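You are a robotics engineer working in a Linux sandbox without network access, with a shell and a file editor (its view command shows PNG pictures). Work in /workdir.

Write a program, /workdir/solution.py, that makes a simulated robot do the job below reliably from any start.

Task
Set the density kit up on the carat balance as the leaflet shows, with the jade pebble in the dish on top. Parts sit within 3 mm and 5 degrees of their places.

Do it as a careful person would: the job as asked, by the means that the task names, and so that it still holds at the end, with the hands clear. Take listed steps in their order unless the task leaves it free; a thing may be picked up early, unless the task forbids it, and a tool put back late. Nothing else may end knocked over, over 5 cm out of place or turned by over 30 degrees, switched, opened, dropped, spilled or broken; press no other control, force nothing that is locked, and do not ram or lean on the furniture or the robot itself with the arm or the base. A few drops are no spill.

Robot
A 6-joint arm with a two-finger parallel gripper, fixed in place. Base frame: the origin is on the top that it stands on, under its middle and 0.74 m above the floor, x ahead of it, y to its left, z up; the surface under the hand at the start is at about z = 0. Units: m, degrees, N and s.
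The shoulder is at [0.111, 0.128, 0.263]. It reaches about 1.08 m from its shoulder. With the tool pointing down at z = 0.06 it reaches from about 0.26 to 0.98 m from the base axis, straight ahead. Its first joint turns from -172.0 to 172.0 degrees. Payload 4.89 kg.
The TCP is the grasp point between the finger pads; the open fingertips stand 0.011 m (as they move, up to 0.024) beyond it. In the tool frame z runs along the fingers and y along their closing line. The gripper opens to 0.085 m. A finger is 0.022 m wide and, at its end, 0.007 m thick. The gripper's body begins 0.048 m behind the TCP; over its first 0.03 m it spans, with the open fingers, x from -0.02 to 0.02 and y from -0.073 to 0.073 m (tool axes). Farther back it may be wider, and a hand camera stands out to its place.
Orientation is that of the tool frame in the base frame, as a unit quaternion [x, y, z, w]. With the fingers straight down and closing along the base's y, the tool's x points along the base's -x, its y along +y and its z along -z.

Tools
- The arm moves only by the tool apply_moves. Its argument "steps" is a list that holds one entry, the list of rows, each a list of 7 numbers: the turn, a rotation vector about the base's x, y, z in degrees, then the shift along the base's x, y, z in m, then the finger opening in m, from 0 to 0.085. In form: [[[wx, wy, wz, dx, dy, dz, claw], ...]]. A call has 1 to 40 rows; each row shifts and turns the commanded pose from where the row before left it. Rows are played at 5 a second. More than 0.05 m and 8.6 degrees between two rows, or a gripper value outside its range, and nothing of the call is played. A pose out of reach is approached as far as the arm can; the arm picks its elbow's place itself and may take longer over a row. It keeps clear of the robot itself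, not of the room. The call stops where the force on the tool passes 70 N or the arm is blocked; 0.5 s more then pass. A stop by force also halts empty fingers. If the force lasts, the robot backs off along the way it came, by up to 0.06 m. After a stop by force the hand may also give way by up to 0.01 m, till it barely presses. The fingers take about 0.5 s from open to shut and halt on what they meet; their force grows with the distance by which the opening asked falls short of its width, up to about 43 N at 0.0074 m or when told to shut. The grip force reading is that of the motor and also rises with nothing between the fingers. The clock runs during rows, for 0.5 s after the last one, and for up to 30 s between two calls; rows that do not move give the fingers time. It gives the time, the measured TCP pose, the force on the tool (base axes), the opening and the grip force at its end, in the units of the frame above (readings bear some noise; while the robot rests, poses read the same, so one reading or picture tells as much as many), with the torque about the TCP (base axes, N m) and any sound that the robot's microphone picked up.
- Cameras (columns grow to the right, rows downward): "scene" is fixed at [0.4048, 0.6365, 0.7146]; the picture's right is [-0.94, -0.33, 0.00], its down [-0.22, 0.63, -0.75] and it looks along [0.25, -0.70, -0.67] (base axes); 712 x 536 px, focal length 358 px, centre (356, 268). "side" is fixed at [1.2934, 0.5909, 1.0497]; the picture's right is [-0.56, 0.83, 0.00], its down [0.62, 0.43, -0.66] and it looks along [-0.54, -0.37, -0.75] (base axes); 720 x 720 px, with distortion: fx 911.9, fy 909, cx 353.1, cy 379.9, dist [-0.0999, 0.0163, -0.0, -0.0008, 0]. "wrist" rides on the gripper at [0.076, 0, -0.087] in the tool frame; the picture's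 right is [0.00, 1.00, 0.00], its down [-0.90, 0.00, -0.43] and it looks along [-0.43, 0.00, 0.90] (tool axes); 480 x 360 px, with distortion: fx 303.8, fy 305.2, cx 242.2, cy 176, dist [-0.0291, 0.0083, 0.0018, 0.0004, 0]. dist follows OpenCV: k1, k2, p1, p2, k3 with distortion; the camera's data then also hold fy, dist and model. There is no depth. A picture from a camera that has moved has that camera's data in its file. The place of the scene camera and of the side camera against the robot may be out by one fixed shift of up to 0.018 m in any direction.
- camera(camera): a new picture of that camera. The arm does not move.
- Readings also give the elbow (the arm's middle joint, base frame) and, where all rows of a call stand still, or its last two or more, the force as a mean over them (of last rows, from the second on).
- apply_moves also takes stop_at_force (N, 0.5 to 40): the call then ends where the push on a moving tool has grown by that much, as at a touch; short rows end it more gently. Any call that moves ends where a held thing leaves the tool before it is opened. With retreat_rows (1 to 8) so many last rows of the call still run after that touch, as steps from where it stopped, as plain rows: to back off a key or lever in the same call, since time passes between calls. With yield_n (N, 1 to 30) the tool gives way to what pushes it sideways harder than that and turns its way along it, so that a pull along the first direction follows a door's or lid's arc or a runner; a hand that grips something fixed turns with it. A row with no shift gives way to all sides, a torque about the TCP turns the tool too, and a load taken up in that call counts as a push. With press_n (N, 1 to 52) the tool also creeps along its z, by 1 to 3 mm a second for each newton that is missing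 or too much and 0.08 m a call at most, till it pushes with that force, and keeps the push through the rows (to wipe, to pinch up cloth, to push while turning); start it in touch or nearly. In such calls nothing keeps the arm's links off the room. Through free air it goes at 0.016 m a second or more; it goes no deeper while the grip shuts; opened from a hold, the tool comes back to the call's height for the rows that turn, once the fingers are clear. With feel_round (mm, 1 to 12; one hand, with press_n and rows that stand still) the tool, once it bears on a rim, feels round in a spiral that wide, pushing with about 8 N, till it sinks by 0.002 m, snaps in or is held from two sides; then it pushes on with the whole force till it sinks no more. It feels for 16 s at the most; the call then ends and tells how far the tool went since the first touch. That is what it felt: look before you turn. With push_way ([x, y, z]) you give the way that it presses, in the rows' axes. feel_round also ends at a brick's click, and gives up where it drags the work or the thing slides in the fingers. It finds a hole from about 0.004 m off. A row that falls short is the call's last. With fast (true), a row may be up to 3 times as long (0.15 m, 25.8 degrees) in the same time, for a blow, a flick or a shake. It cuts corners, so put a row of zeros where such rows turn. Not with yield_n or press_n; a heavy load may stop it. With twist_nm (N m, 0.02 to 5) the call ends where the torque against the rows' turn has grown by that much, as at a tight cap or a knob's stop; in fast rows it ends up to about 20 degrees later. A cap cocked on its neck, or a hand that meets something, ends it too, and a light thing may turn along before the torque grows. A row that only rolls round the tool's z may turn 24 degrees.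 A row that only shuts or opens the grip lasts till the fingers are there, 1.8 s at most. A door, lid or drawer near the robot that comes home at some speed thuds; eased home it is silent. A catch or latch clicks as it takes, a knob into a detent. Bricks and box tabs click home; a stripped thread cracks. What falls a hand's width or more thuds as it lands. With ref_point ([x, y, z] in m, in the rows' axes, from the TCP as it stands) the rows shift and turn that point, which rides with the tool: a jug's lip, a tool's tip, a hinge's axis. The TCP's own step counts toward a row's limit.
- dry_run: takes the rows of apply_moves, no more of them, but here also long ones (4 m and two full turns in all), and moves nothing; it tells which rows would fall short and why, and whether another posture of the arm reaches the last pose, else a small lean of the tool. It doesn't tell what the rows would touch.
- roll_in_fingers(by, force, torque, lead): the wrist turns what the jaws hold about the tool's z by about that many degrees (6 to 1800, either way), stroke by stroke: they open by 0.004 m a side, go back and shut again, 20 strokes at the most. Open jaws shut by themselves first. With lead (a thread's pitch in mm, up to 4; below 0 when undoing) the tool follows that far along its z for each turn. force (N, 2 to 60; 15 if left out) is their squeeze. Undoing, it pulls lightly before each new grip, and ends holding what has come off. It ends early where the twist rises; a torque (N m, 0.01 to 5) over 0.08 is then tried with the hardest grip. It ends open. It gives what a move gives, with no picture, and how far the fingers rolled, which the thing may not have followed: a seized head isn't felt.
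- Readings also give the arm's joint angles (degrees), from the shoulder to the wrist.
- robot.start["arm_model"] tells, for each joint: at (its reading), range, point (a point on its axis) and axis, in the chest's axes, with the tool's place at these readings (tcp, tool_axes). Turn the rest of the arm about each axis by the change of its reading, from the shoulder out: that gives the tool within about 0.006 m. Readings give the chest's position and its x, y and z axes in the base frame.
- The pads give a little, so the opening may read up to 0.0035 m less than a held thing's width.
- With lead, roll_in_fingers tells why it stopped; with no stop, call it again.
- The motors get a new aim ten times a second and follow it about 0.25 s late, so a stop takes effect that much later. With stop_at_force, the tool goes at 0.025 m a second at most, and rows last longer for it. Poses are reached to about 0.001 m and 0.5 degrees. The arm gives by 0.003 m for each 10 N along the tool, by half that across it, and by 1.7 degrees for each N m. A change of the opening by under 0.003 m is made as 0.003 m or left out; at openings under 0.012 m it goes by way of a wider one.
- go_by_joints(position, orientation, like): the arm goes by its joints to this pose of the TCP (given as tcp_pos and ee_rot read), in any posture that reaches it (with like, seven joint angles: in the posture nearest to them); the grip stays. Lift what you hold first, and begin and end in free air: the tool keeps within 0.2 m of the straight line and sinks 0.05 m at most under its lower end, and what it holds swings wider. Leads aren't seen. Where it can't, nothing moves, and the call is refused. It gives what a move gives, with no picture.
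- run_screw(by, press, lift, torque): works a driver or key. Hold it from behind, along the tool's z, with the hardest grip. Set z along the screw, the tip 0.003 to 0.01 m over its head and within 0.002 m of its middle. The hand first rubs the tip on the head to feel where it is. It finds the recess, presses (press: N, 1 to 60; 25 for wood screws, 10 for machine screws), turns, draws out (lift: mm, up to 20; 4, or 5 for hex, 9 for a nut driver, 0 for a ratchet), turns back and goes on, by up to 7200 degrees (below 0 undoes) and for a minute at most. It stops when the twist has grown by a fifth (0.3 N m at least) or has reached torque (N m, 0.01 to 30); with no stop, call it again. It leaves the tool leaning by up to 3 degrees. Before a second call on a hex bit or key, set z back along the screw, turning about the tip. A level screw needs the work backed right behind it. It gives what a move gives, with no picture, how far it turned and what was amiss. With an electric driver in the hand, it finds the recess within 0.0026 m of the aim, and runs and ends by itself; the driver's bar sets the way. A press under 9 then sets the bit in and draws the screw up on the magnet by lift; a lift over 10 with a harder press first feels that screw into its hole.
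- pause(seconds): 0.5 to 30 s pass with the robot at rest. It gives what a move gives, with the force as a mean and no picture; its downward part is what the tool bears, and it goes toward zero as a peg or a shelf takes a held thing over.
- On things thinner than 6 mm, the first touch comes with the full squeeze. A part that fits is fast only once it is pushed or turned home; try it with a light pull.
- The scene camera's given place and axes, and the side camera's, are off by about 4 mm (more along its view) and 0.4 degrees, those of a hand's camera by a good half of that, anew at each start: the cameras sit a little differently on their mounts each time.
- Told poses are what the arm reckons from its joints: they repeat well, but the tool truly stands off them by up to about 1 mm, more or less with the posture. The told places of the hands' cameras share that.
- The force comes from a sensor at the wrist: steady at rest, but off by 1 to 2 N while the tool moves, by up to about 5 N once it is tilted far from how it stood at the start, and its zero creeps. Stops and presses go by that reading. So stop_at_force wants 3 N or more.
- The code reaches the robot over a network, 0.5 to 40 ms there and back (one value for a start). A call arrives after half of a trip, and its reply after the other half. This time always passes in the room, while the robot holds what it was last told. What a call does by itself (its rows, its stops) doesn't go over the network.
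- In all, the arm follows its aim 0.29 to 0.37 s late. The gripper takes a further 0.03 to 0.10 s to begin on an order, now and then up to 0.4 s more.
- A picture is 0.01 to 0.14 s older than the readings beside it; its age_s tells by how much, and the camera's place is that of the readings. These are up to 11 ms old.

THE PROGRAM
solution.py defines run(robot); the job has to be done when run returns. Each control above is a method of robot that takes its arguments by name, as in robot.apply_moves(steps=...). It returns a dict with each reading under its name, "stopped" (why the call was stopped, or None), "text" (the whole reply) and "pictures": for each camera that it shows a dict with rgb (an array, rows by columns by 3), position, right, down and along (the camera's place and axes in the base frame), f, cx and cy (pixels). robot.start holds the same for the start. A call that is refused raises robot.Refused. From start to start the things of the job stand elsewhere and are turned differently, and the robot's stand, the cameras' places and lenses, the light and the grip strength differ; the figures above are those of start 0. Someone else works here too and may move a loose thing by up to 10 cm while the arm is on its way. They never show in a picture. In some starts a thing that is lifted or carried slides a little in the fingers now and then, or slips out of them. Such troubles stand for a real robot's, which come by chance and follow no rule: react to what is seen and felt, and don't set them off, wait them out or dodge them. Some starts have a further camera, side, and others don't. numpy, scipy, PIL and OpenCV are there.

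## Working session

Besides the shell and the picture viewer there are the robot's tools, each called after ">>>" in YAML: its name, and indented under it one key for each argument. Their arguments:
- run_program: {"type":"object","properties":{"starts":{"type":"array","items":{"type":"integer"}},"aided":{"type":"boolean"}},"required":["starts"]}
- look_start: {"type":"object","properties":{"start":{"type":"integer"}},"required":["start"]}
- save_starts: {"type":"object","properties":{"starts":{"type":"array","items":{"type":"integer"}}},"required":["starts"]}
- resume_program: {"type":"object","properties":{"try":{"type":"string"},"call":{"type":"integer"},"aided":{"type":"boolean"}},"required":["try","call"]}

Start 0 reads:
time: 0.0
tcp_pos: [0.5512, -0.0492, 0.3271]
ee_rot: [0.0, 1.0, 0.0, 0.0]
force: [0.0, 0.0, 0.0]
ft_torque: [0.0, 0.0, 0.0]
gripper_width: 0.0853
gripper_force: 0.1
joint angles: [-21.5, 0.2, 0.0, 107.4, 107.6, 90.0, -21.5]
elbow: [0.064, 0.0059, 0.6879]
chest position: [-0.0001, -0.0002, 0.2631]
chest axes: [[1.0, 0.0, 0.0], [0.0, 1.0, 0.0], [0.0, 0.0, 1.0]]
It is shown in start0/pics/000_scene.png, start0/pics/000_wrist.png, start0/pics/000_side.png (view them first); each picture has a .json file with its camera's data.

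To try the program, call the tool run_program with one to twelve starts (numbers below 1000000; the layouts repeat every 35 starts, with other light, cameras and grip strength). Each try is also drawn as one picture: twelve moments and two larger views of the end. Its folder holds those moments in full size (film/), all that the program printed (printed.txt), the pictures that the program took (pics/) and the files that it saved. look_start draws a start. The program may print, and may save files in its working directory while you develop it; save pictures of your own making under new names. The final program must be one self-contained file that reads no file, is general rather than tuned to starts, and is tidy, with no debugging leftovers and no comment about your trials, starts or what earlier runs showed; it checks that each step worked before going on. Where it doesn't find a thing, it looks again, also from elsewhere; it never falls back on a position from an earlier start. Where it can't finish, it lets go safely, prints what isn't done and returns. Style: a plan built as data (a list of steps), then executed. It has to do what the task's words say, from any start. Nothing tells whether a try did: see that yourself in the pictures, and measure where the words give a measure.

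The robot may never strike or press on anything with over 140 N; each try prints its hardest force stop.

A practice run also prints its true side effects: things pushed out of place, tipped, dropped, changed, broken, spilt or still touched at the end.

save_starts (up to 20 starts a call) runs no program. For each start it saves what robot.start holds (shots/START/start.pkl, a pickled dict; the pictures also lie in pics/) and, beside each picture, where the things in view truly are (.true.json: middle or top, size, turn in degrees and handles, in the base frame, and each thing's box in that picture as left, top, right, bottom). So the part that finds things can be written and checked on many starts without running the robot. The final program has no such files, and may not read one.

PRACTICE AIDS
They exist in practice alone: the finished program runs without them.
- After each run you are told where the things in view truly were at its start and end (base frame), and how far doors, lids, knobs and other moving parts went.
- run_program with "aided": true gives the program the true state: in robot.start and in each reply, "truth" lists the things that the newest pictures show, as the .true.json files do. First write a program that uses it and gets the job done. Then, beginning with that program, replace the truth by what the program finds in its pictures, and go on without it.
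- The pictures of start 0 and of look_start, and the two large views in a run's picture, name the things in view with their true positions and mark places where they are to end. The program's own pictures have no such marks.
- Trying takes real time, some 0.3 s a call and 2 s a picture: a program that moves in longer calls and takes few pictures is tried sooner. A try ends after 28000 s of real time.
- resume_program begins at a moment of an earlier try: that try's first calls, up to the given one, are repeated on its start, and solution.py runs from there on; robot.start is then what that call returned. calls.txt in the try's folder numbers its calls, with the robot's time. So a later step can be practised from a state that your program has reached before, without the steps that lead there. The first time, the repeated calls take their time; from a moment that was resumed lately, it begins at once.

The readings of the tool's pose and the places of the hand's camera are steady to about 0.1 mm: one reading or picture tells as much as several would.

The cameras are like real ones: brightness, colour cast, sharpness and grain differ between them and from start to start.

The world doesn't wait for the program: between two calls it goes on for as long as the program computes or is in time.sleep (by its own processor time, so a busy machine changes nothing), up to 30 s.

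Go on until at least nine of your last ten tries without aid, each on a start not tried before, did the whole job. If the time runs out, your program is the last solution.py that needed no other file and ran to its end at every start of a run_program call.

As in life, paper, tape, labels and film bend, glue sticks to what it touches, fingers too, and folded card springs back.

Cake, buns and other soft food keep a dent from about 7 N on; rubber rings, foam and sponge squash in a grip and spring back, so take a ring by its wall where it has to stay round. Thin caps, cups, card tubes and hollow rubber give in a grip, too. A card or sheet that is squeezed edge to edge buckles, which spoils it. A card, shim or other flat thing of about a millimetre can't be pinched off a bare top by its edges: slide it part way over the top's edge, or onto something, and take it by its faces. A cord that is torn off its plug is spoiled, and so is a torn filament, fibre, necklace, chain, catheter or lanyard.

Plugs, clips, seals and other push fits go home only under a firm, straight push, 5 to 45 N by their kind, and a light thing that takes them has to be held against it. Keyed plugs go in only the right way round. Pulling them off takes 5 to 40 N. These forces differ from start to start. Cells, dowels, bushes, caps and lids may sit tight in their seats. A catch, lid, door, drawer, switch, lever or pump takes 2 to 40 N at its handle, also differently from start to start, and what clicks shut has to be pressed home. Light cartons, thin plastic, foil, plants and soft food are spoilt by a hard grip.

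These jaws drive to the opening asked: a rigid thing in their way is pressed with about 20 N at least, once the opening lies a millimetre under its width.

```bash
cd /workdir; ls -laR . | head -50; cat start0/pics/*.json
```

```text
.:
total 16
drwxr-xr-x  4 agent agent 4096 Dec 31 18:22 .
drwxr-xr-x 22 root  root  4096 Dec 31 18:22 ..
drwxr-xr-x  2 agent agent 4096 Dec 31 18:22 pics
drwxr-xr-x  3 agent agent 4096 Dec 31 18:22 start0

./pics:
total 8
drwxr-xr-x 2 agent agent 4096 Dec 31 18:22 .
drwxr-xr-x 4 agent agent 4096 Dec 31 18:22 ..

./start0:
total 12
drwxr-xr-x 3 agent agent 4096 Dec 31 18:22 .
drwxr-xr-x 4 agent agent 4096 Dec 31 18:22 ..
drwxr-xr-x 2 agent agent 4096 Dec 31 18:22 pics

./start0/pics:
total 1420
drwxr-xr-x 2 agent agent   4096 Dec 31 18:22 .
drwxr-xr-x 3 agent agent   4096 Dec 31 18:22 ..
-rw-r--r-- 1 agent agent    197 Jan  1  1970 000_scene.json
-rw-r--r-- 1 agent agent 470525 Jan  1  1970 000_scene.png
-rw-r--r-- 1 agent agent    272 Jan  1  1970 000_side.json
-rw-r--r-- 1 agent agent 734425 Jan  1  1970 000_side.png
-rw-r--r-- 1 agent agent    272 Jan  1  1970 000_wrist.json
-rw-r--r-- 1 agent agent 221634 Jan  1  1970 000_wrist.png
{"position": [0.4048, 0.6365, 0.7146], "right": [-0.9423, -0.3348, 0.0], "down": [-0.2229, 0.6275, -0.746], "along": [0.2497, -0.7029, -0.666], "f": 358.5, "cx": 356.0, "cy": 268.0, "age_s": 0.119}{"position": [1.2934, 0.5909, 1.0497], "right": [-0.5648, 0.8252, 0.0], "down": [0.6222, 0.4259, -0.6568], "along": [-0.542, -0.371, -0.754], "f": 911.9, "cx": 353.1, "cy": 379.9, "fy": 909.0, "dist": [-0.0999, 0.0163, -0.0, -0.0008, 0], "model": "radial", "age_s": 0.131}{"position": [0.4759, -0.05, 0.4149], "right": [0.0004, 1.0, 0.0019], "down": [0.9025, -0.0011, 0.4308], "along": [0.4308, 0.0015, -0.9025], "f": 303.8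, "cx": 242.2, "cy": 176.0, "fy": 305.2, "dist": [-0.0291, 0.0083, 0.0018, 0.0004, 0], "model": "radial", "age_s": 0.099}
```

View /workdir/start0/pics/000_scene.png

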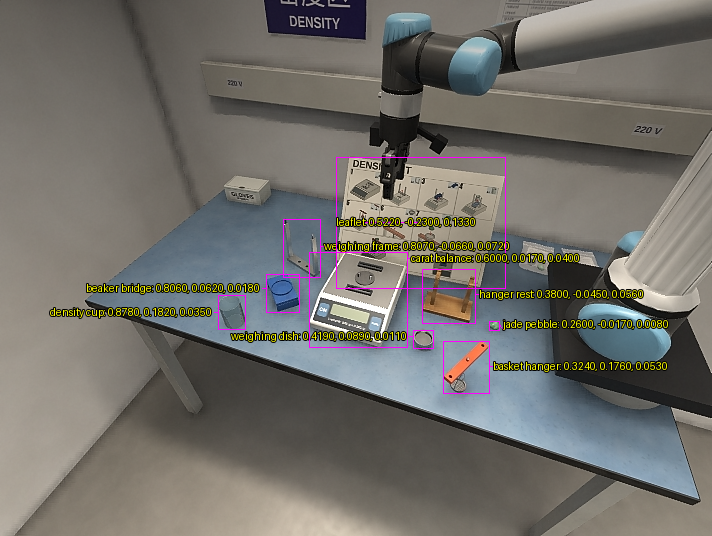

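View /workdir/start0/pics/000_wrist.png

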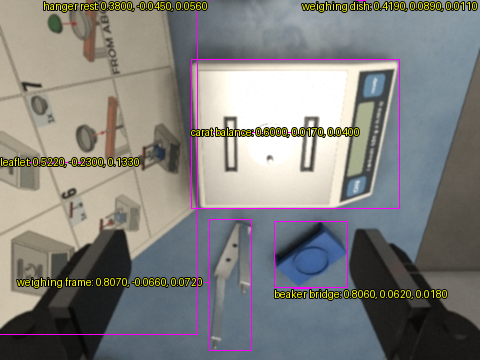

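View /workdir/start0/pics/000_side.png

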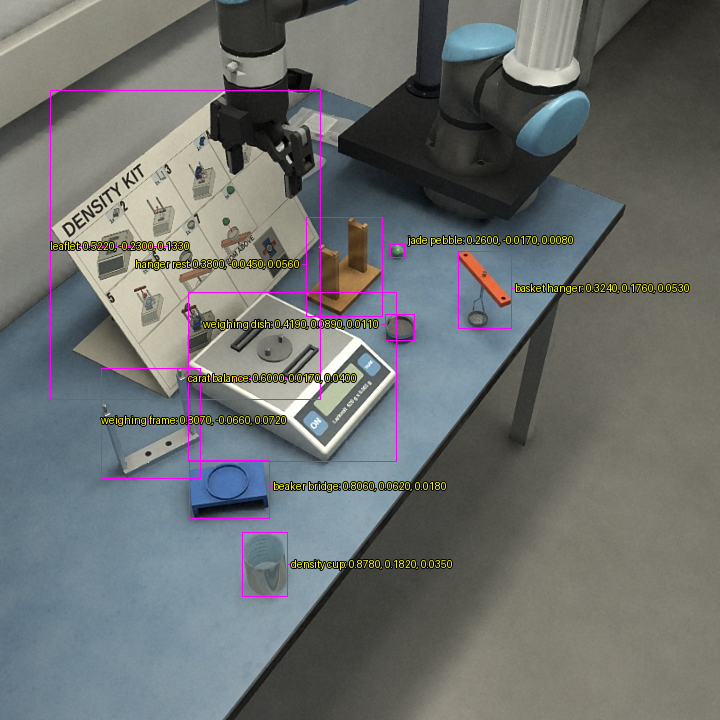

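>>> save_starts:
  starts: [0,1,2,3,4,5,6,7,8,9,10,11,12,13,14,15,16,17,18,19]

```text
shots/0: start.pkl, pics/000_scene.true.json, pics/000_wrist.true.json, pics/000_side.true.json
shots/1: start.pkl, pics/000_scene.true.json, pics/000_wrist.true.json, pics/000_side.true.json
shots/2: start.pkl, pics/000_scene.true.json, pics/000_wrist.true.json, pics/000_side.true.json
shots/3: start.pkl, pics/000_scene.true.json, pics/000_wrist.true.json, pics/000_side.true.json
shots/4: start.pkl, pics/000_scene.true.json, pics/000_wrist.true.json, pics/000_side.true.json
shots/5: start.pkl, pics/000_scene.true.json, pics/000_wrist.true.json, pics/000_side.true.json
shots/6: start.pkl, pics/000_scene.true.json, pics/000_wrist.true.json, pics/000_side.true.json
start 7: the simulator could not run this start; take another
shots/8: start.pkl, pics/000_scene.true.json, pics/000_wrist.true.json, pics/000_side.true.json
shots/9: start.pkl, pics/000_scene.true.json, pics/000_wrist.true.json, pics/000_side.true.json
shots/10: start.pkl, pics/000_scene.true.json, pics/000_wrist.true.json, pics/000_side.true.json
shots/11: start.pkl, pics/000_scene.true.json, pics/000_wrist.true.json, pics/000_side.true.json
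shots/12: start.pkl, pics/000_scene.true.json, pics/000_wrist.true.json, pics/000_side.true.json
shots/13: start.pkl, pics/000_scene.true.json, pics/000_wrist.true.json, pics/000_side.true.json
shots/14: start.pkl, pics/000_scene.true.json, pics/000_wrist.true.json, pics/000_side.true.json
shots/15: start.pkl, pics/000_scene.true.json, pics/000_wrist.true.json, pics/000_side.true.json
shots/16: start.pkl, pics/000_scene.true.json, pics/000_wrist.true.json, pics/000_side.true.json
shots/17: start.pkl, pics/000_scene.true.json, pics/000_wrist.true.json, pics/000_side.true.json
shots/18: start.pkl, pics/000_scene.true.json, pics/000_wrist.true.json, pics/000_side.true.json
shots/19: start.pkl, pics/000_scene.true.json, pics/000_wrist.true.json, pics/000_side.true.json
```

```bash
cd /workdir; ls -R shots | head -40; nproc; free -g; python3 -c "import cv2,scipy,numpy;print(cv2.__version__,scipy.__version__,numpy.__version__)"; python3 --version; pip list 2>/dev/null
```

```text
shots:
0
1
10
11
12
13
14
15
16
17
18
19
2
3
4
5
6
8
9

shots/0:
pics
start.pkl

shots/0/pics:
000_scene.json
000_scene.png
000_scene.true.json
000_side.json
000_side.png
000_side.true.json
000_wrist.json
000_wrist.png
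000_wrist.true.json

shots/1:
pics
start.pkl

2
               total        used        free      shared  buff/cache   available
Mem:               3           0           3           0           0           3
Swap:              0           0           0
4.12.0 1.16.1 2.3.5
Python 3.13.15
```

```bash
cd /workdir; cat shots/0/pics/000_scene.true.json; echo; cat shots/0/pics/000_side.true.json; echo; python3 -c "
import pickle
d=pickle.load(open('shots/0/start.pkl','rb'))
for k,v in d.items():
    if k=='pictures':
        for c,p in v.items(): print(c,{a:(b.shape if a=='rgb' else b) for a,b in p.items()})
    else: print(k,v)
"
```

```text
{"time_s": 0.0, "things": [{"name": "weighing frame", "centre": [0.807, -0.066, 0.072], "size": [0.116, 0.026, 0.144], "yaw": 159.0, "tilt": 0, "foot_top_z": [0.0, 0.144], "box": [283, 219, 320, 277]}, {"name": "beaker bridge", "centre": [0.806, 0.062, 0.018], "size": [0.058, 0.1, 0.036], "yaw": -136.0, "tilt": 0, "foot_top_z": [0.0, 0.036], "box": [266, 274, 299, 312]}, {"name": "density cup", "centre": [0.878, 0.182, 0.035], "size": [0.052, 0.051, 0.07], "yaw": -30.0, "tilt": 0, "foot_top_z": [0.0, 0.07], "box": [218, 295, 245, 329]}, {"name": "basket hanger", "centre": [0.324, 0.176, 0.053], "size": [0.124, 0.032, 0.106], "yaw": 61.0, "tilt": 0, "foot_top_z": [0.0, 0.106], "box": [443, 341, 489, 393]}, {"name": "weighing dish", "centre": [0.419, 0.089, 0.011], "size": [0.046, 0.046, 0.021], "yaw": 36.0, "tilt": 0, "foot_top_z": [0.0, 0.021], "box": [413, 330, 433, 348]}, {"name": "jade pebble", "centre": [0.26, -0.017, 0.008], "size": [0.028, 0.023, 0.02], "yaw": -126.0, "tilt": 29, "foot_top_z": [-0.006, 0.023], "box": [489, 321, 499, 330]}, {"name": "leaflet", "centre": [0.522, -0.23, 0.133], "size": [0.42, 0.193, 0.265], "yaw":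 -176.0, "tilt": 0, "foot_top_z": [0.0, 0.265], "box": [336, 157, 505, 288]}, {"name": "carat balance", "centre": [0.6, 0.017, 0.04], "size": [0.184, 0.245, 0.079], "yaw": 180.0, "tilt": 0, "foot_top_z": [0.0, 0.079], "box": [309, 252, 407, 347]}, {"name": "hanger rest", "centre": [0.38, -0.045, 0.056], "size": [0.12, 0.07, 0.111], "yaw": 180.0, "tilt": 0, "foot_top_z": [0.0, 0.111], "box": [422, 269, 475, 323]}]}
{"time_s": 0.0, "things": [{"name": "weighing frame", "centre": [0.807, -0.066, 0.072], "size": [0.116, 0.026, 0.144], "yaw": 159.0, "tilt": 0, "foot_top_z": [0.0, 0.144], "box": [101, 368, 200, 478]}, {"name": "beaker bridge", "centre": [0.806, 0.062, 0.018], "size": [0.058, 0.1, 0.036], "yaw": -136.0, "tilt": 0, "foot_top_z": [0.0, 0.036], "box": [189, 460, 269, 518]}, {"name": "density cup", "centre": [0.878, 0.182, 0.035], "size": [0.052, 0.051, 0.07], "yaw": -30.0, "tilt": 0, "foot_top_z": [0.0, 0.07], "box": [242, 532, 287, 596]}, {"name": "basket hanger", "centre": [0.324, 0.176, 0.053], "size": [0.124, 0.032, 0.106], "yaw": 61.0, "tilt": 0, "foot_top_z": [0.0, 0.106], "box": [458, 251, 511, 328]}, {"name": "weighing dish", "centre": [0.419, 0.089, 0.011], "size": [0.046, 0.046, 0.021], "yaw": 36.0, "tilt": 0, "foot_top_z": [0.0, 0.021], "box": [385, 314, 414, 340]}, {"name": "jade pebble", "centre": [0.26, -0.017, 0.008], "size": [0.028, 0.023, 0.02], "yaw": -126.0, "tilt": 29, "foot_top_z": [-0.006, 0.023], "box": [390, 244, 404, 257]}, {"name": "leaflet", "centre": [0.522, -0.23, 0.133], "size": [0.42, 0.193, 0.265], "yaw": -176.0, "tilt": 0, "foot_top_z": [0.0, 0.265], "box": [50, 90, 320, 399]}, {"name": "carat balance", "centre": [0.6, 0.017, 0.04], "size": [0.184, 0.245, 0.079], "yaw": 180.0, "tilt": 0, "foot_top_z": [0.0, 0.079], "box": [188, 292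, 396, 461]}, {"name": "hanger rest", "centre": [0.38, -0.045, 0.056], "size": [0.12, 0.07, 0.111], "yaw": 180.0, "tilt": 0, "foot_top_z": [0.0, 0.111], "box": [306, 217, 382, 316]}]}
stopped None
text time: 0.0
tcp_pos: [0.5512, -0.0492, 0.3271]
ee_rot: [0.0, 1.0, 0.0, 0.0]
force: [0.0, 0.0, 0.0]
ft_torque: [0.0, 0.0, 0.0]
gripper_width: 0.0853
gripper_force: 0.1
joint angles: [-21.5, 0.2, 0.0, 107.4, 107.6, 90.0, -21.5]
elbow: [0.064, 0.0059, 0.6879]
chest position: [-0.0001, -0.0002, 0.2631]
chest axes: [[1.0, 0.0, 0.0], [0.0, 1.0, 0.0], [0.0, 0.0, 1.0]]
time 0.0
tcp_pos [0.5512, -0.0492, 0.3271]
ee_rot [0.0, 1.0, 0.0, 0.0]
force [0.0, 0.0, 0.0]
ft_torque [0.0, 0.0, 0.0]
gripper_width 0.0853
gripper_force 0.1
joint angles [-21.5, 0.2, 0.0, 107.4, 107.6, 90.0, -21.5]
elbow [0.064, 0.0059, 0.6879]
chest position [-0.0001, -0.0002, 0.2631]
chest axes [[1.0, 0.0, 0.0], [0.0, 1.0, 0.0], [0.0, 0.0, 1.0]]
scene {'position': array([0.4048, 0.6365, 0.7146]), 'right': array([-0.9423, -0.3348,  0.    ]), 'down': array([-0.2229,  0.6275, -0.746 ]), 'along': array([ 0.2497, -0.7029, -0.666 ]), 'f': 358.5, 'cx': 356.0, 'cy': 268.0, 'age_s': 0.119, 'rgb': (536, 712, 3)}
wrist {'position': array([ 0.4759, -0.05  ,  0.4149]), 'right': array([4.0e-04, 1.0e+00, 1.9e-03]), 'down': array([ 0.9025, -0.0011,  0.4308]), 'along': array([ 0.4308,  0.0015, -0.9025]), 'f': 303.8, 'cx': 242.2, 'cy': 176.0, 'fy': 305.2, 'dist': array([-0.0291,  0.0083,  0.0018,  0.0004,  0.    ]), 'model': 'radial', 'age_s': 0.099, 'rgb': (360, 480, 3)}
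side {'position': array([1.2934, 0.5909, 1.0497]), 'right': array([-0.5648,  0.8252,  0.    ]), 'down': array([ 0.6222,  0.4259, -0.6568]), 'along': array([-0.542, -0.371, -0.754]), 'f': 911.9, 'cx': 353.1, 'cy': 379.9, 'fy': 909.0, 'dist': array([-0.0999,  0.0163, -0.    , -0.0008,  0.    ]), 'model': 'radial', 'age_s': 0.131, 'rgb': (720, 720, 3)}
arm_model {'at': [-21.51, 0.18, 0.0, 107.42, 107.59, 89.97, -21.49], 'range': [[-170.0, 170.0], [-95.0, 112.0], [0.0, 0.0], [2.0, 164.0], [-66.0, 273.0], [-170.0, 170.0], [-175.0, 175.0]], 'point': [[0.06, 0.0, 0.0], [0.1106, 0.1284, 0.0], [0.1106, 0.1284, 0.0], [0.0638, 0.006, 0.425], [0.4115, -0.131, 0.3065], [0.458, -0.0128, 0.3065], [0.5511, -0.0494, 0.2065]], 'axis': [[0.0, 0.0, 1.0], [0.3666, 0.9304, 0.0], [0.0, 0.0, 0.0], [0.3666, 0.9304, 0.0], [-0.3666, -0.9304, 0.0], [-0.9304, 0.3666, 0.0002], [0.0, 0.0006, -1.0]], 'slides': [False, False, False, False, False, False, False], 'tcp': [0.5511, -0.0493, 0.0644], 'tool_axes': [[-1.0, 0.0003, 0.0], [0.0003, 1.0, 0.0006], [0.0, 0.0006, -1.0]]}
```

>>> save_starts:
  starts: [20,21,22,23,24,25,26,27,28,29,30,31,32,33,34,42]

```text
shots/20: start.pkl, pics/000_scene.true.json, pics/000_wrist.true.json, pics/000_side.true.json
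shots/21: start.pkl, pics/000_scene.true.json, pics/000_wrist.true.json, pics/000_side.true.json
shots/22: start.pkl, pics/000_scene.true.json, pics/000_wrist.true.json, pics/000_side.true.json
shots/23: start.pkl, pics/000_scene.true.json, pics/000_wrist.true.json, pics/000_side.true.json
shots/24: start.pkl, pics/000_scene.true.json, pics/000_wrist.true.json, pics/000_side.true.json
shots/25: start.pkl, pics/000_scene.true.json, pics/000_wrist.true.json, pics/000_side.true.json
shots/26: start.pkl, pics/000_scene.true.json, pics/000_wrist.true.json, pics/000_side.true.json
shots/27: start.pkl, pics/000_scene.true.json, pics/000_wrist.true.json, pics/000_side.true.json
shots/28: start.pkl, pics/000_scene.true.json, pics/000_wrist.true.json, pics/000_side.true.json
shots/29: start.pkl, pics/000_scene.true.json, pics/000_wrist.true.json, pics/000_side.true.json
shots/30: start.pkl, pics/000_scene.true.json, pics/000_wrist.true.json, pics/000_side.true.json
shots/31: start.pkl, pics/000_scene.true.json, pics/000_wrist.true.json, pics/000_side.true.json
shots/32: start.pkl, pics/000_scene.true.json, pics/000_wrist.true.json, pics/000_side.true.json
shots/33: start.pkl, pics/000_scene.true.json, pics/000_wrist.true.json, pics/000_side.true.json
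shots/34: start.pkl, pics/000_scene.true.json, pics/000_wrist.true.json, pics/000_side.true.json
shots/42: start.pkl, pics/000_scene.true.json, pics/000_wrist.true.json, pics/000_side.true.json
```

```bash
cd /workdir; cat > summ.py <<'E'
import pickle,json,glob,os
import numpy as np
for s in sorted(int(x) for x in os.listdir('shots')):
    d=pickle.load(open(f'shots/{s}/start.pkl','rb'))
    T={}
    for f in glob.glob(f'shots/{s}/pics/*.true.json'):
        for t in json.load(open(f))['things']: T[t['name']]=t
    print('==',s,d['tcp_pos'],d['ee_rot'],list(d['pictures']),d['chest position'],d['arm_model']['point'][0], d['pictures']['scene']['position'], d['pictures']['scene']['f'],d['pictures']['scene']['rgb'].shape,d['pictures']['wrist']['f'],d['pictures']['wrist']['rgb'].shape)
    for n in sorted(T):
        t=T[n]; print('   ',n,t['centre'],t['size'],t['yaw'],t['tilt'],t['foot_top_z'])
E
python3 summ.py > summ.txt; grep == summ.txt; for n in "weighing frame" "bridge" "cup" ; do grep "$n" summ.txt; done
```

```text
== 0 [0.5512, -0.0492, 0.3271] [0.0, 1.0, 0.0, 0.0] ['scene', 'wrist', 'side'] [-0.0001, -0.0002, 0.2631] [0.06, 0.0, 0.0] [0.4048 0.6365 0.7146] 358.5 (536, 712, 3) 303.8 (360, 480, 3)
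== 1 [0.3985, -0.3325, 0.3611] [0.0, 1.0, 0.0, 0.0] ['scene', 'wrist', 'side'] [-0.0, -0.0001, 0.2629] [0.06, 0.0, 0.0] [0.0642 0.4906 0.5585] 322.4 (536, 712, 3) 303.8 (360, 480, 3)
== 2 [0.4561, 0.3863, 0.3509] [0.0, 1.0, 0.0, 0.0] ['scene', 'wrist', 'side'] [-0.0, -0.0001, 0.263] [0.06, 0.0, 0.0] [0.0626 0.6461 0.7134] 280.4 (536, 712, 3) 303.8 (360, 480, 3)
== 3 [0.4193, 0.1553, 0.28] [0.0, 1.0, 0.0, 0.0] ['scene', 'wrist', 'side'] [-0.0002, 0.0001, 0.2629] [0.06, 0.0, 0.0] [0.2275 0.4857 0.717 ] 356.0 (536, 712, 3) 303.8 (360, 480, 3)
== 4 [0.5871, 0.2012, 0.2673] [0.0, 1.0, 0.0, -0.001] ['scene', 'wrist', 'side'] [0.0, -0.0, 0.263] [0.06, 0.0, 0.0] [0.4046 0.6321 0.5622] 269.4 (536, 712, 3) 303.8 (360, 480, 3)
== 5 [0.491, 0.1187, 0.2633] [0.0, 1.0, 0.0, 0.0] ['scene', 'wrist', 'side'] [0.0002, -0.0002, 0.263] [0.06, 0.0, 0.0] [0.229  0.4868 0.5567] 315.8 (536, 712, 3) 303.8 (360, 480, 3)
== 6 [0.3712, -0.2952, 0.2907] [-0.002, 1.0, -0.001, 0.0] ['scene', 'wrist', 'side'] [0.0, 0.0002, 0.263] [0.06, 0.0, 0.0] [0.4051 0.4859 0.5554] 359.5 (536, 712, 3) 303.8 (360, 480, 3)
== 8 [0.2585, -0.5874, 0.3147] [0.001, 1.0, 0.0, 0.0] ['scene', 'wrist', 'side'] [0.0, -0.0, 0.2632] [0.06, 0.0, 0.0] [ 0.0569 -0.65    0.5496] 266.1 (536, 712, 3) 303.8 (360, 480, 3)
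== 9 [0.4963, 0.4014, 0.2792] [0.0, 1.0, 0.0, 0.0] ['scene', 'wrist', 'side'] [-0.0, 0.0, 0.263] [0.06, 0.0, 0.0] [0.0583 0.4896 0.5536] 290.4 (536, 712, 3) 303.8 (360, 480, 3)
== 10 [0.3967, 0.3536, 0.2773] [-0.001, 1.0, -0.001, -0.001] ['scene', 'wrist', 'side'] [-0.0, -0.0, 0.2631] [0.06, 0.0, 0.0] [0.4073 0.6396 0.553 ] 307.0 (536, 712, 3) 303.8 (360, 480, 3)
== 11 [0.5143, -0.0194, 0.3484] [-0.001, 1.0, 0.0, 0.0] ['scene', 'wrist', 'side'] [0.0001, -0.0001, 0.263] [0.06, 0.0, 0.0] [0.0608 0.6359 0.72  ] 364.5 (536, 712, 3) 303.8 (360, 480, 3)
== 12 [0.3842, -0.216, 0.327] [0.0, 1.0, 0.0, 0.0] ['scene', 'wrist', 'side'] [-0.0, 0.0001, 0.2628] [0.06, 0.0, 0.0] [0.3996 0.6346 0.716 ] 313.6 (536, 712, 3) 303.8 (360, 480, 3)
== 13 [0.4405, -0.1727, 0.3225] [0.001, 1.0, 0.0, 0.001] ['scene', 'wrist', 'side'] [0.0, 0.0, 0.263] [0.06, 0.0, 0.0] [0.3998 0.6365 0.7137] 285.7 (536, 712, 3) 303.8 (360, 480, 3)
== 14 [0.473, 0.0709, 0.3047] [0.0, 1.0, 0.0, 0.001] ['scene', 'wrist', 'side'] [0.0002, -0.0001, 0.2629] [0.06, 0.0, 0.0] [0.408  0.6383 0.5545] 326.4 (536, 712, 3) 303.8 (360, 480, 3)
== 15 [0.568, -0.2968, 0.3405] [-0.001, 1.0, 0.0, 0.0] ['scene', 'wrist', 'side'] [0.0001, -0.0001, 0.2629] [0.06, 0.0, 0.0] [ 0.2303 -0.4908  0.5541] 269.8 (536, 712, 3) 303.8 (360, 480, 3)
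== 16 [0.1395, -0.453, 0.359] [0.001, 1.0, 0.0, 0.001] ['scene', 'wrist', 'side'] [-0.0002, 0.0001, 0.2628] [0.06, 0.0, 0.0] [ 0.3953 -0.4982  0.7089] 250.7 (536, 712, 3) 303.8 (360, 480, 3)
== 17 [0.4237, 0.2996, 0.3246] [0.0, 1.0, 0.0, 0.0] ['scene', 'wrist', 'side'] [0.0001, -0.0, 0.2629] [0.06, 0.0, 0.0] [0.2322 0.6438 0.5539] 315.7 (536, 712, 3) 303.8 (360, 480, 3)
== 18 [0.4952, -0.1657, 0.3167] [0.0, 1.0, 0.0, 0.0] ['scene', 'wrist', 'side'] [0.0, 0.0002, 0.2631] [0.06, 0.0, 0.0] [0.0609 0.4906 0.5547] 274.4 (536, 712, 3) 303.8 (360, 480, 3)
== 19 [0.5105, -0.0627, 0.2793] [-0.001, 1.0, 0.0, -0.001] ['scene', 'wrist', 'side'] [-0.0001, 0.0001, 0.263] [0.06, 0.0, 0.0] [0.3938 0.4862 0.7155] 301.9 (536, 712, 3) 303.8 (360, 480, 3)
== 20 [0.389, -0.3229, 0.324] [-0.001, 1.0, 0.0, 0.0] ['scene', 'wrist', 'side'] [0.0001, -0.0001, 0.263] [0.06, 0.0, 0.0] [ 0.2334 -0.4952  0.5546] 305.1 (536, 712, 3) 303.8 (360, 480, 3)
== 21 [0.565, -0.1462, 0.3201] [0.0, 1.0, 0.0, 0.0] ['scene', 'wrist', 'side'] [-0.0, -0.0002, 0.2631] [0.06, 0.0, 0.0] [0.3966 0.4874 0.7133] 277.3 (536, 712, 3) 303.8 (360, 480, 3)
== 22 [0.5839, 0.0912, 0.3601] [-0.001, 1.0, -0.001, -0.001] ['scene', 'wrist', 'side'] [0.0001, 0.0002, 0.2629] [0.06, 0.0, 0.0] [0.3999 0.4892 0.7116] 299.3 (536, 712, 3) 303.8 (360, 480, 3)
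== 23 [0.4286, 0.3208, 0.3282] [0.0, 1.0, 0.0, 0.0] ['scene', 'wrist', 'side'] [0.0001, -0.0, 0.263] [0.06, 0.0, 0.0] [0.2253 0.6456 0.7095] 285.0 (536, 712, 3) 303.8 (360, 480, 3)
== 24 [0.4048, 0.1867, 0.2941] [0.001, 1.0, 0.0, 0.001] ['scene', 'wrist', 'side'] [0.0, -0.0001, 0.263] [0.06, 0.0, 0.0] [0.2295 0.6402 0.554 ] 289.9 (536, 712, 3) 303.8 (360, 480, 3)
== 25 [-0.1335, -0.7642, 0.3209] [0.0, 1.0, 0.0, 0.0] ['scene', 'wrist', 'side'] [0.0001, 0.0001, 0.2631] [0.06, 0.0, 0.0] [ 0.213  -0.5022  0.7097] 300.4 (536, 712, 3) 303.8 (360, 480, 3)
== 26 [0.5162, 0.1672, 0.2656] [0.0, 1.0, 0.0, 0.0] ['scene', 'wrist', 'side'] [0.0001, -0.0, 0.2629] [0.06, 0.0, 0.0] [0.4048 0.6436 0.7099] 268.3 (536, 712, 3) 303.8 (360, 480, 3)
== 27 [0.4968, 0.058, 0.3547] [0.001, 1.0, -0.001, 0.0] ['scene', 'wrist', 'side'] [-0.0, -0.0, 0.263] [0.06, 0.0, 0.0] [0.4044 0.49   0.7116] 322.5 (536, 712, 3) 303.8 (360, 480, 3)
== 28 [0.6433, -0.0396, 0.2742] [0.0, 1.0, 0.0, 0.001] ['scene', 'wrist', 'side'] [-0.0002, -0.0, 0.263] [0.06, 0.0, 0.0] [0.4021 0.4838 0.5573] 350.0 (536, 712, 3) 303.8 (360, 480, 3)
== 29 [0.5773, 0.0011, 0.2968] [-0.001, 1.0, -0.001, -0.001] ['scene', 'wrist', 'side'] [-0.0001, 0.0001, 0.263] [0.06, 0.0, 0.0] [0.2248 0.6347 0.5569] 319.1 (536, 712, 3) 303.8 (360, 480, 3)
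== 30 [0.4298, -0.1242, 0.3132] [0.0, 1.0, 0.0, 0.001] ['scene', 'wrist', 'side'] [-0.0002, 0.0002, 0.2631] [0.06, 0.0, 0.0] [ 0.4033 -0.4884  0.5525] 238.6 (536, 712, 3) 303.8 (360, 480, 3)
== 31 [0.5886, -0.0629, 0.35] [0.0, 1.0, 0.0, 0.0] ['scene', 'wrist', 'side'] [-0.0011, -0.0, 0.2629] [0.06, 0.0, 0.0] [ 0.2179 -0.6511  0.5484] 238.6 (536, 712, 3) 303.8 (360, 480, 3)
== 32 [0.4605, 0.1142, 0.2646] [0.0, 1.0, 0.0, 0.0] ['scene', 'wrist', 'side'] [-0.0, -0.0001, 0.263] [0.06, 0.0, 0.0] [ 0.2306 -0.64    0.5549] 360.6 (536, 712, 3) 303.8 (360, 480, 3)
== 33 [0.4964, 0.1846, 0.3271] [0.0, 1.0, 0.0, 0.0] ['scene', 'wrist', 'side'] [0.0, 0.0, 0.263] [0.06, 0.0, 0.0] [0.408  0.4947 0.7109] 361.4 (536, 712, 3) 303.8 (360, 480, 3)
== 34 [0.4164, -0.3031, 0.3049] [0.0, 1.0, 0.0, 0.0] ['scene', 'wrist', 'side'] [0.0001, 0.0001, 0.263] [0.06, 0.0, 0.0] [ 0.2226 -0.4988  0.7085] 242.7 (536, 712, 3) 303.8 (360, 480, 3)
== 42 [0.2462, -0.4747, 0.3611] [-0.001, 1.0, 0.001, -0.001] ['scene', 'wrist', 'side'] [-0.0, 0.0001, 0.2631] [0.06, 0.0, 0.0] [ 0.3975 -0.4987  0.7084] 277.0 (536, 712, 3) 303.8 (360, 480, 3)
    weighing frame [0.807, -0.066, 0.072] [0.116, 0.026, 0.144] 159.0 0 [0.0, 0.144]
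    weighing frame [0.841, -0.093, 0.072] [0.116, 0.026, 0.144] 178.0 0 [0.0, 0.144]
    weighing frame [0.692, -0.012, 0.072] [0.116, 0.026, 0.144] -141.0 0 [0.0, 0.144]
    weighing frame [0.783, -0.136, 0.072] [0.116, 0.026, 0.144] -177.0 0 [0.0, 0.144]
    weighing frame [0.845, -0.087, 0.072] [0.116, 0.026, 0.144] -167.0 0 [0.0, 0.144]
    weighing frame [0.799, 0.071, 0.072] [0.116, 0.026, 0.144] 175.0 0 [0.0, 0.144]
    weighing frame [0.788, -0.056, 0.072] [0.116, 0.026, 0.144] -161.0 0 [0.0, 0.144]
    weighing frame [0.214, -0.808, 0.072] [0.116, 0.026, 0.144] 97.0 0 [0.0, 0.144]
    weighing frame [0.785, 0.002, 0.072] [0.116, 0.026, 0.144] 179.0 0 [0.0, 0.144]
    weighing frame [0.717, -0.082, 0.072] [0.116, 0.026, 0.144] -169.0 0 [0.0, 0.144]
    weighing frame [0.777, -0.056, 0.072] [0.116, 0.026, 0.144] 150.0 0 [0.0, 0.144]
    weighing frame [0.731, -0.031, 0.072] [0.116, 0.026, 0.144] -159.0 0 [0.0, 0.144]
    weighing frame [0.825, -0.062, 0.072] [0.116, 0.026, 0.144] 167.0 0 [0.0, 0.144]
    weighing frame [0.785, -0.053, 0.072] [0.116, 0.026, 0.144] 148.0 0 [0.0, 0.144]
    weighing frame [0.325, -0.201, 0.072] [0.116, 0.026, 0.144] -25.0 0 [0.0, 0.144]
    weighing frame [0.604, -0.53, 0.072] [0.116, 0.026, 0.144] 161.0 0 [0.0, 0.144]
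    weighing frame [0.782, 0.13, 0.072] [0.116, 0.026, 0.144] -163.0 0 [0.0, 0.144]
    weighing frame [0.72, -0.001, 0.072] [0.116, 0.026, 0.144] 169.0 0 [0.0, 0.144]
    weighing frame [0.722, -0.136, 0.072] [0.116, 0.026, 0.144] -172.0 0 [0.0, 0.144]
    weighing frame [0.633, -0.475, 0.072] [0.116, 0.026, 0.144] 123.0 0 [0.0, 0.144]
    weighing frame [0.825, 0.032, 0.072] [0.116, 0.026, 0.144] 157.0 0 [0.0, 0.144]
    weighing frame [0.745, -0.014, 0.072] [0.116, 0.026, 0.144] -165.0 0 [0.0, 0.144]
    weighing frame [0.138, 0.354, 0.072] [0.116, 0.026, 0.144] 119.0 0 [0.0, 0.144]
    weighing frame [0.776, -0.013, 0.072] [0.116, 0.026, 0.144] 165.0 0 [0.0, 0.144]
    weighing frame [0.025, -0.855, 0.072] [0.116, 0.026, 0.144] 121.0 0 [0.0, 0.144]
    weighing frame [0.706, -0.009, 0.072] [0.116, 0.026, 0.144] -156.0 0 [0.0, 0.144]
    weighing frame [0.755, -0.161, 0.072] [0.116, 0.026, 0.144] 169.0 0 [0.0, 0.144]
    weighing frame [0.777, -0.182, 0.072] [0.116, 0.026, 0.144] -147.0 0 [0.0, 0.144]
    weighing frame [0.83, 0.015, 0.072] [0.116, 0.026, 0.144] -175.0 0 [0.0, 0.144]
    weighing frame [0.632, -0.491, 0.072] [0.116, 0.026, 0.144] 130.0 0 [0.0, 0.144]
    weighing frame [0.111, -0.784, 0.072] [0.116, 0.026, 0.144] 68.0 0 [0.0, 0.144]
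    weighing frame [0.474, -0.124, 0.072] [0.116, 0.026, 0.144] -45.0 0 [0.0, 0.144]
    weighing frame [0.842, 0.167, 0.072] [0.116, 0.026, 0.144] -168.0 0 [0.0, 0.144]
    weighing frame [-0.007, -0.798, 0.072] [0.116, 0.026, 0.144] 93.0 0 [0.0, 0.144]
    weighing frame [0.637, -0.544, 0.072] [0.116, 0.026, 0.144] 139.0 0 [0.0, 0.144]
    beaker bridge [0.806, 0.062, 0.018] [0.058, 0.1, 0.036] -136.0 0 [0.0, 0.036]
    beaker bridge [0.782, 0.017, 0.018] [0.058, 0.1, 0.036] 73.0 0 [0.0, 0.036]
    beaker bridge [0.894, -0.199, 0.018] [0.058, 0.1, 0.036] 93.0 0 [0.0, 0.036]
    beaker bridge [0.82, 0.02, 0.018] [0.058, 0.1, 0.036] 43.0 0 [0.0, 0.036]
    beaker bridge [0.785, 0.01, 0.018] [0.058, 0.1, 0.036] 109.0 0 [0.0, 0.036]
    beaker bridge [0.943, 0.084, 0.018] [0.058, 0.1, 0.036] -127.0 0 [0.0, 0.036]
    beaker bridge [0.799, 0.11, 0.018] [0.058, 0.1, 0.036] -123.0 0 [0.0, 0.036]
    beaker bridge [0.01, -0.911, 0.018] [0.058, 0.1, 0.036] -87.0 0 [0.0, 0.036]
    beaker bridge [0.99, 0.166, 0.018] [0.058, 0.1, 0.036] 47.0 0 [0.0, 0.036]
    beaker bridge [0.668, 0.21, 0.018] [0.058, 0.1, 0.036] 43.0 0 [0.0, 0.036]
    beaker bridge [0.73, 0.084, 0.018] [0.058, 0.1, 0.036] 144.0 0 [0.0, 0.036]
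    beaker bridge [0.762, 0.095, 0.018] [0.058, 0.1, 0.036] 157.0 0 [0.0, 0.036]
    beaker bridge [0.778, 0.023, 0.018] [0.058, 0.1, 0.036] 108.0 0 [0.0, 0.036]
    beaker bridge [0.722, 0.063, 0.018] [0.058, 0.1, 0.036] 7.0 0 [0.0, 0.036]
    beaker bridge [0.285, -0.297, 0.018] [0.058, 0.1, 0.036] 71.0 0 [0.0, 0.036]
    beaker bridge [0.665, -0.449, 0.018] [0.058, 0.1, 0.036] -127.0 0 [0.0, 0.036]
    beaker bridge [0.777, 0.245, 0.018] [0.058, 0.1, 0.036] 156.0 0 [0.0, 0.036]
    beaker bridge [0.815, 0.239, 0.018] [0.058, 0.1, 0.036] -148.0 0 [0.0, 0.036]
    beaker bridge [0.717, 0.038, 0.018] [0.058, 0.1, 0.036] -93.0 0 [0.0, 0.036]
    beaker bridge [0.767, -0.432, 0.018] [0.058, 0.1, 0.036] 86.0 0 [0.0, 0.036]
    beaker bridge [0.821, 0.141, 0.018] [0.058, 0.1, 0.036] -43.0 0 [0.0, 0.036]
    beaker bridge [0.699, 0.169, 0.018] [0.058, 0.1, 0.036] 173.0 0 [0.0, 0.036]
    beaker bridge [0.285, 0.388, 0.018] [0.058, 0.1, 0.036] 6.0 0 [0.0, 0.036]
    beaker bridge [0.756, 0.239, 0.018] [0.058, 0.1, 0.036] -84.0 0 [0.0, 0.036]
    beaker bridge [0.173, -0.806, 0.018] [0.058, 0.1, 0.036] 129.0 0 [0.0, 0.036]
    beaker bridge [0.848, 0.094, 0.018] [0.058, 0.1, 0.036] -121.0 0 [0.0, 0.036]
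    beaker bridge [0.764, -0.014, 0.018] [0.058, 0.1, 0.036] -101.0 0 [0.0, 0.036]
    beaker bridge [0.813, -0.065, 0.018] [0.058, 0.1, 0.036] -153.0 0 [0.0, 0.036]
    beaker bridge [0.784, 0.202, 0.018] [0.058, 0.1, 0.036] -89.0 0 [0.0, 0.036]
    beaker bridge [0.792, -0.324, 0.018] [0.058, 0.1, 0.036] -120.0 0 [0.0, 0.036]
    beaker bridge [0.282, -0.818, 0.018] [0.058, 0.1, 0.036] -118.0 0 [0.0, 0.036]
    beaker bridge [0.37, -0.182, 0.018] [0.058, 0.1, 0.036] -156.0 0 [0.0, 0.036]
    beaker bridge [0.866, -0.036, 0.018] [0.058, 0.1, 0.036] 156.0 0 [0.0, 0.036]
    beaker bridge [0.229, -0.858, 0.018] [0.058, 0.1, 0.036] -148.0 0 [0.0, 0.036]
    beaker bridge [0.572, -0.61, 0.018] [0.058, 0.1, 0.036] -155.0 0 [0.0, 0.036]
    density cup [0.878, 0.182, 0.035] [0.052, 0.051, 0.07] -30.0 0 [0.0, 0.07]
    density cup [0.918, 0.003, 0.035] [0.052, 0.051, 0.07] -14.0 0 [0.0, 0.07]
    density cup [0.789, -0.059, 0.035] [0.052, 0.051, 0.07] -84.0 0 [0.0, 0.07]
    density cup [0.964, -0.176, 0.035] [0.052, 0.051, 0.07] 126.0 0 [0.0, 0.07]
    density cup [0.894, 0.11, 0.035] [0.052, 0.051, 0.07] -98.0 0 [0.0, 0.07]
    density cup [0.811, -0.049, 0.035] [0.052, 0.051, 0.07] 87.0 0 [0.0, 0.07]
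    density cup [0.927, 0.106, 0.035] [0.052, 0.051, 0.07] 57.0 0 [0.0, 0.07]
    density cup [0.126, -0.89, 0.035] [0.052, 0.051, 0.07] 170.0 0 [0.0, 0.07]
    density cup [0.729, 0.199, 0.035] [0.052, 0.051, 0.07] -19.0 0 [0.0, 0.07]
    density cup [0.805, 0.232, 0.035] [0.052, 0.051, 0.07] 69.0 0 [0.0, 0.07]
    density cup [0.775, -0.23, 0.035] [0.052, 0.051, 0.07] -77.0 0 [0.0, 0.07]
    density cup [0.885, 0.146, 0.035] [0.052, 0.051, 0.07] -91.0 0 [0.0, 0.07]
    density cup [0.932, 0.117, 0.035] [0.052, 0.051, 0.07] 163.0 0 [0.0, 0.07]
    density cup [0.94, 0.184, 0.035] [0.052, 0.051, 0.07] -172.0 0 [0.0, 0.07]
    density cup [0.422, -0.154, 0.035] [0.052, 0.051, 0.07] -125.0 0 [0.0, 0.07]
    density cup [0.545, -0.614, 0.035] [0.052, 0.051, 0.07] 129.0 0 [0.0, 0.07]
    density cup [0.938, 0.033, 0.035] [0.052, 0.051, 0.07] -71.0 0 [0.0, 0.07]
    density cup [0.792, 0.095, 0.035] [0.052, 0.051, 0.07] 67.0 0 [0.0, 0.07]
    density cup [0.705, -0.052, 0.035] [0.052, 0.051, 0.07] -78.0 0 [0.0, 0.07]
    density cup [0.569, -0.588, 0.035] [0.052, 0.051, 0.07] 178.0 0 [0.0, 0.07]
    density cup [0.908, -0.064, 0.035] [0.052, 0.051, 0.07] -31.0 0 [0.0, 0.07]
    density cup [0.873, 0.045, 0.035] [0.052, 0.051, 0.07] 67.0 0 [0.0, 0.07]
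    density cup [0.338, 0.211, 0.035] [0.052, 0.051, 0.07] -24.0 0 [0.0, 0.07]
    density cup [0.743, 0.067, 0.035] [0.052, 0.051, 0.07] 13.0 0 [0.0, 0.07]
    density cup [0.292, -0.726, 0.035] [0.052, 0.051, 0.07] 58.0 0 [0.0, 0.07]
    density cup [0.719, 0.237, 0.035] [0.052, 0.051, 0.07] 115.0 0 [0.0, 0.07]
    density cup [0.808, 0.1, 0.035] [0.052, 0.051, 0.07] -104.0 0 [0.0, 0.07]
    density cup [0.971, 0.024, 0.035] [0.052, 0.051, 0.07] -21.0 0 [0.0, 0.07]
    density cup [0.93, 0.223, 0.035] [0.052, 0.051, 0.07] 168.0 0 [0.0, 0.07]
    density cup [0.716, -0.57, 0.035] [0.052, 0.051, 0.07] 98.0 0 [0.0, 0.07]
    density cup [-0.015, -0.784, 0.035] [0.052, 0.051, 0.07] -171.0 0 [0.0, 0.07]
    density cup [0.288, -0.288, 0.035] [0.052, 0.051, 0.07] -68.0 0 [0.0, 0.07]
    density cup [0.768, 0.032, 0.035] [0.052, 0.051, 0.07] 137.0 0 [0.0, 0.07]
    density cup [0.089, -0.841, 0.035] [0.052, 0.051, 0.07] -24.0 0 [0.0, 0.07]
    density cup [0.739, -0.451, 0.035] [0.052, 0.051, 0.07] 156.0 0 [0.0, 0.07]
```

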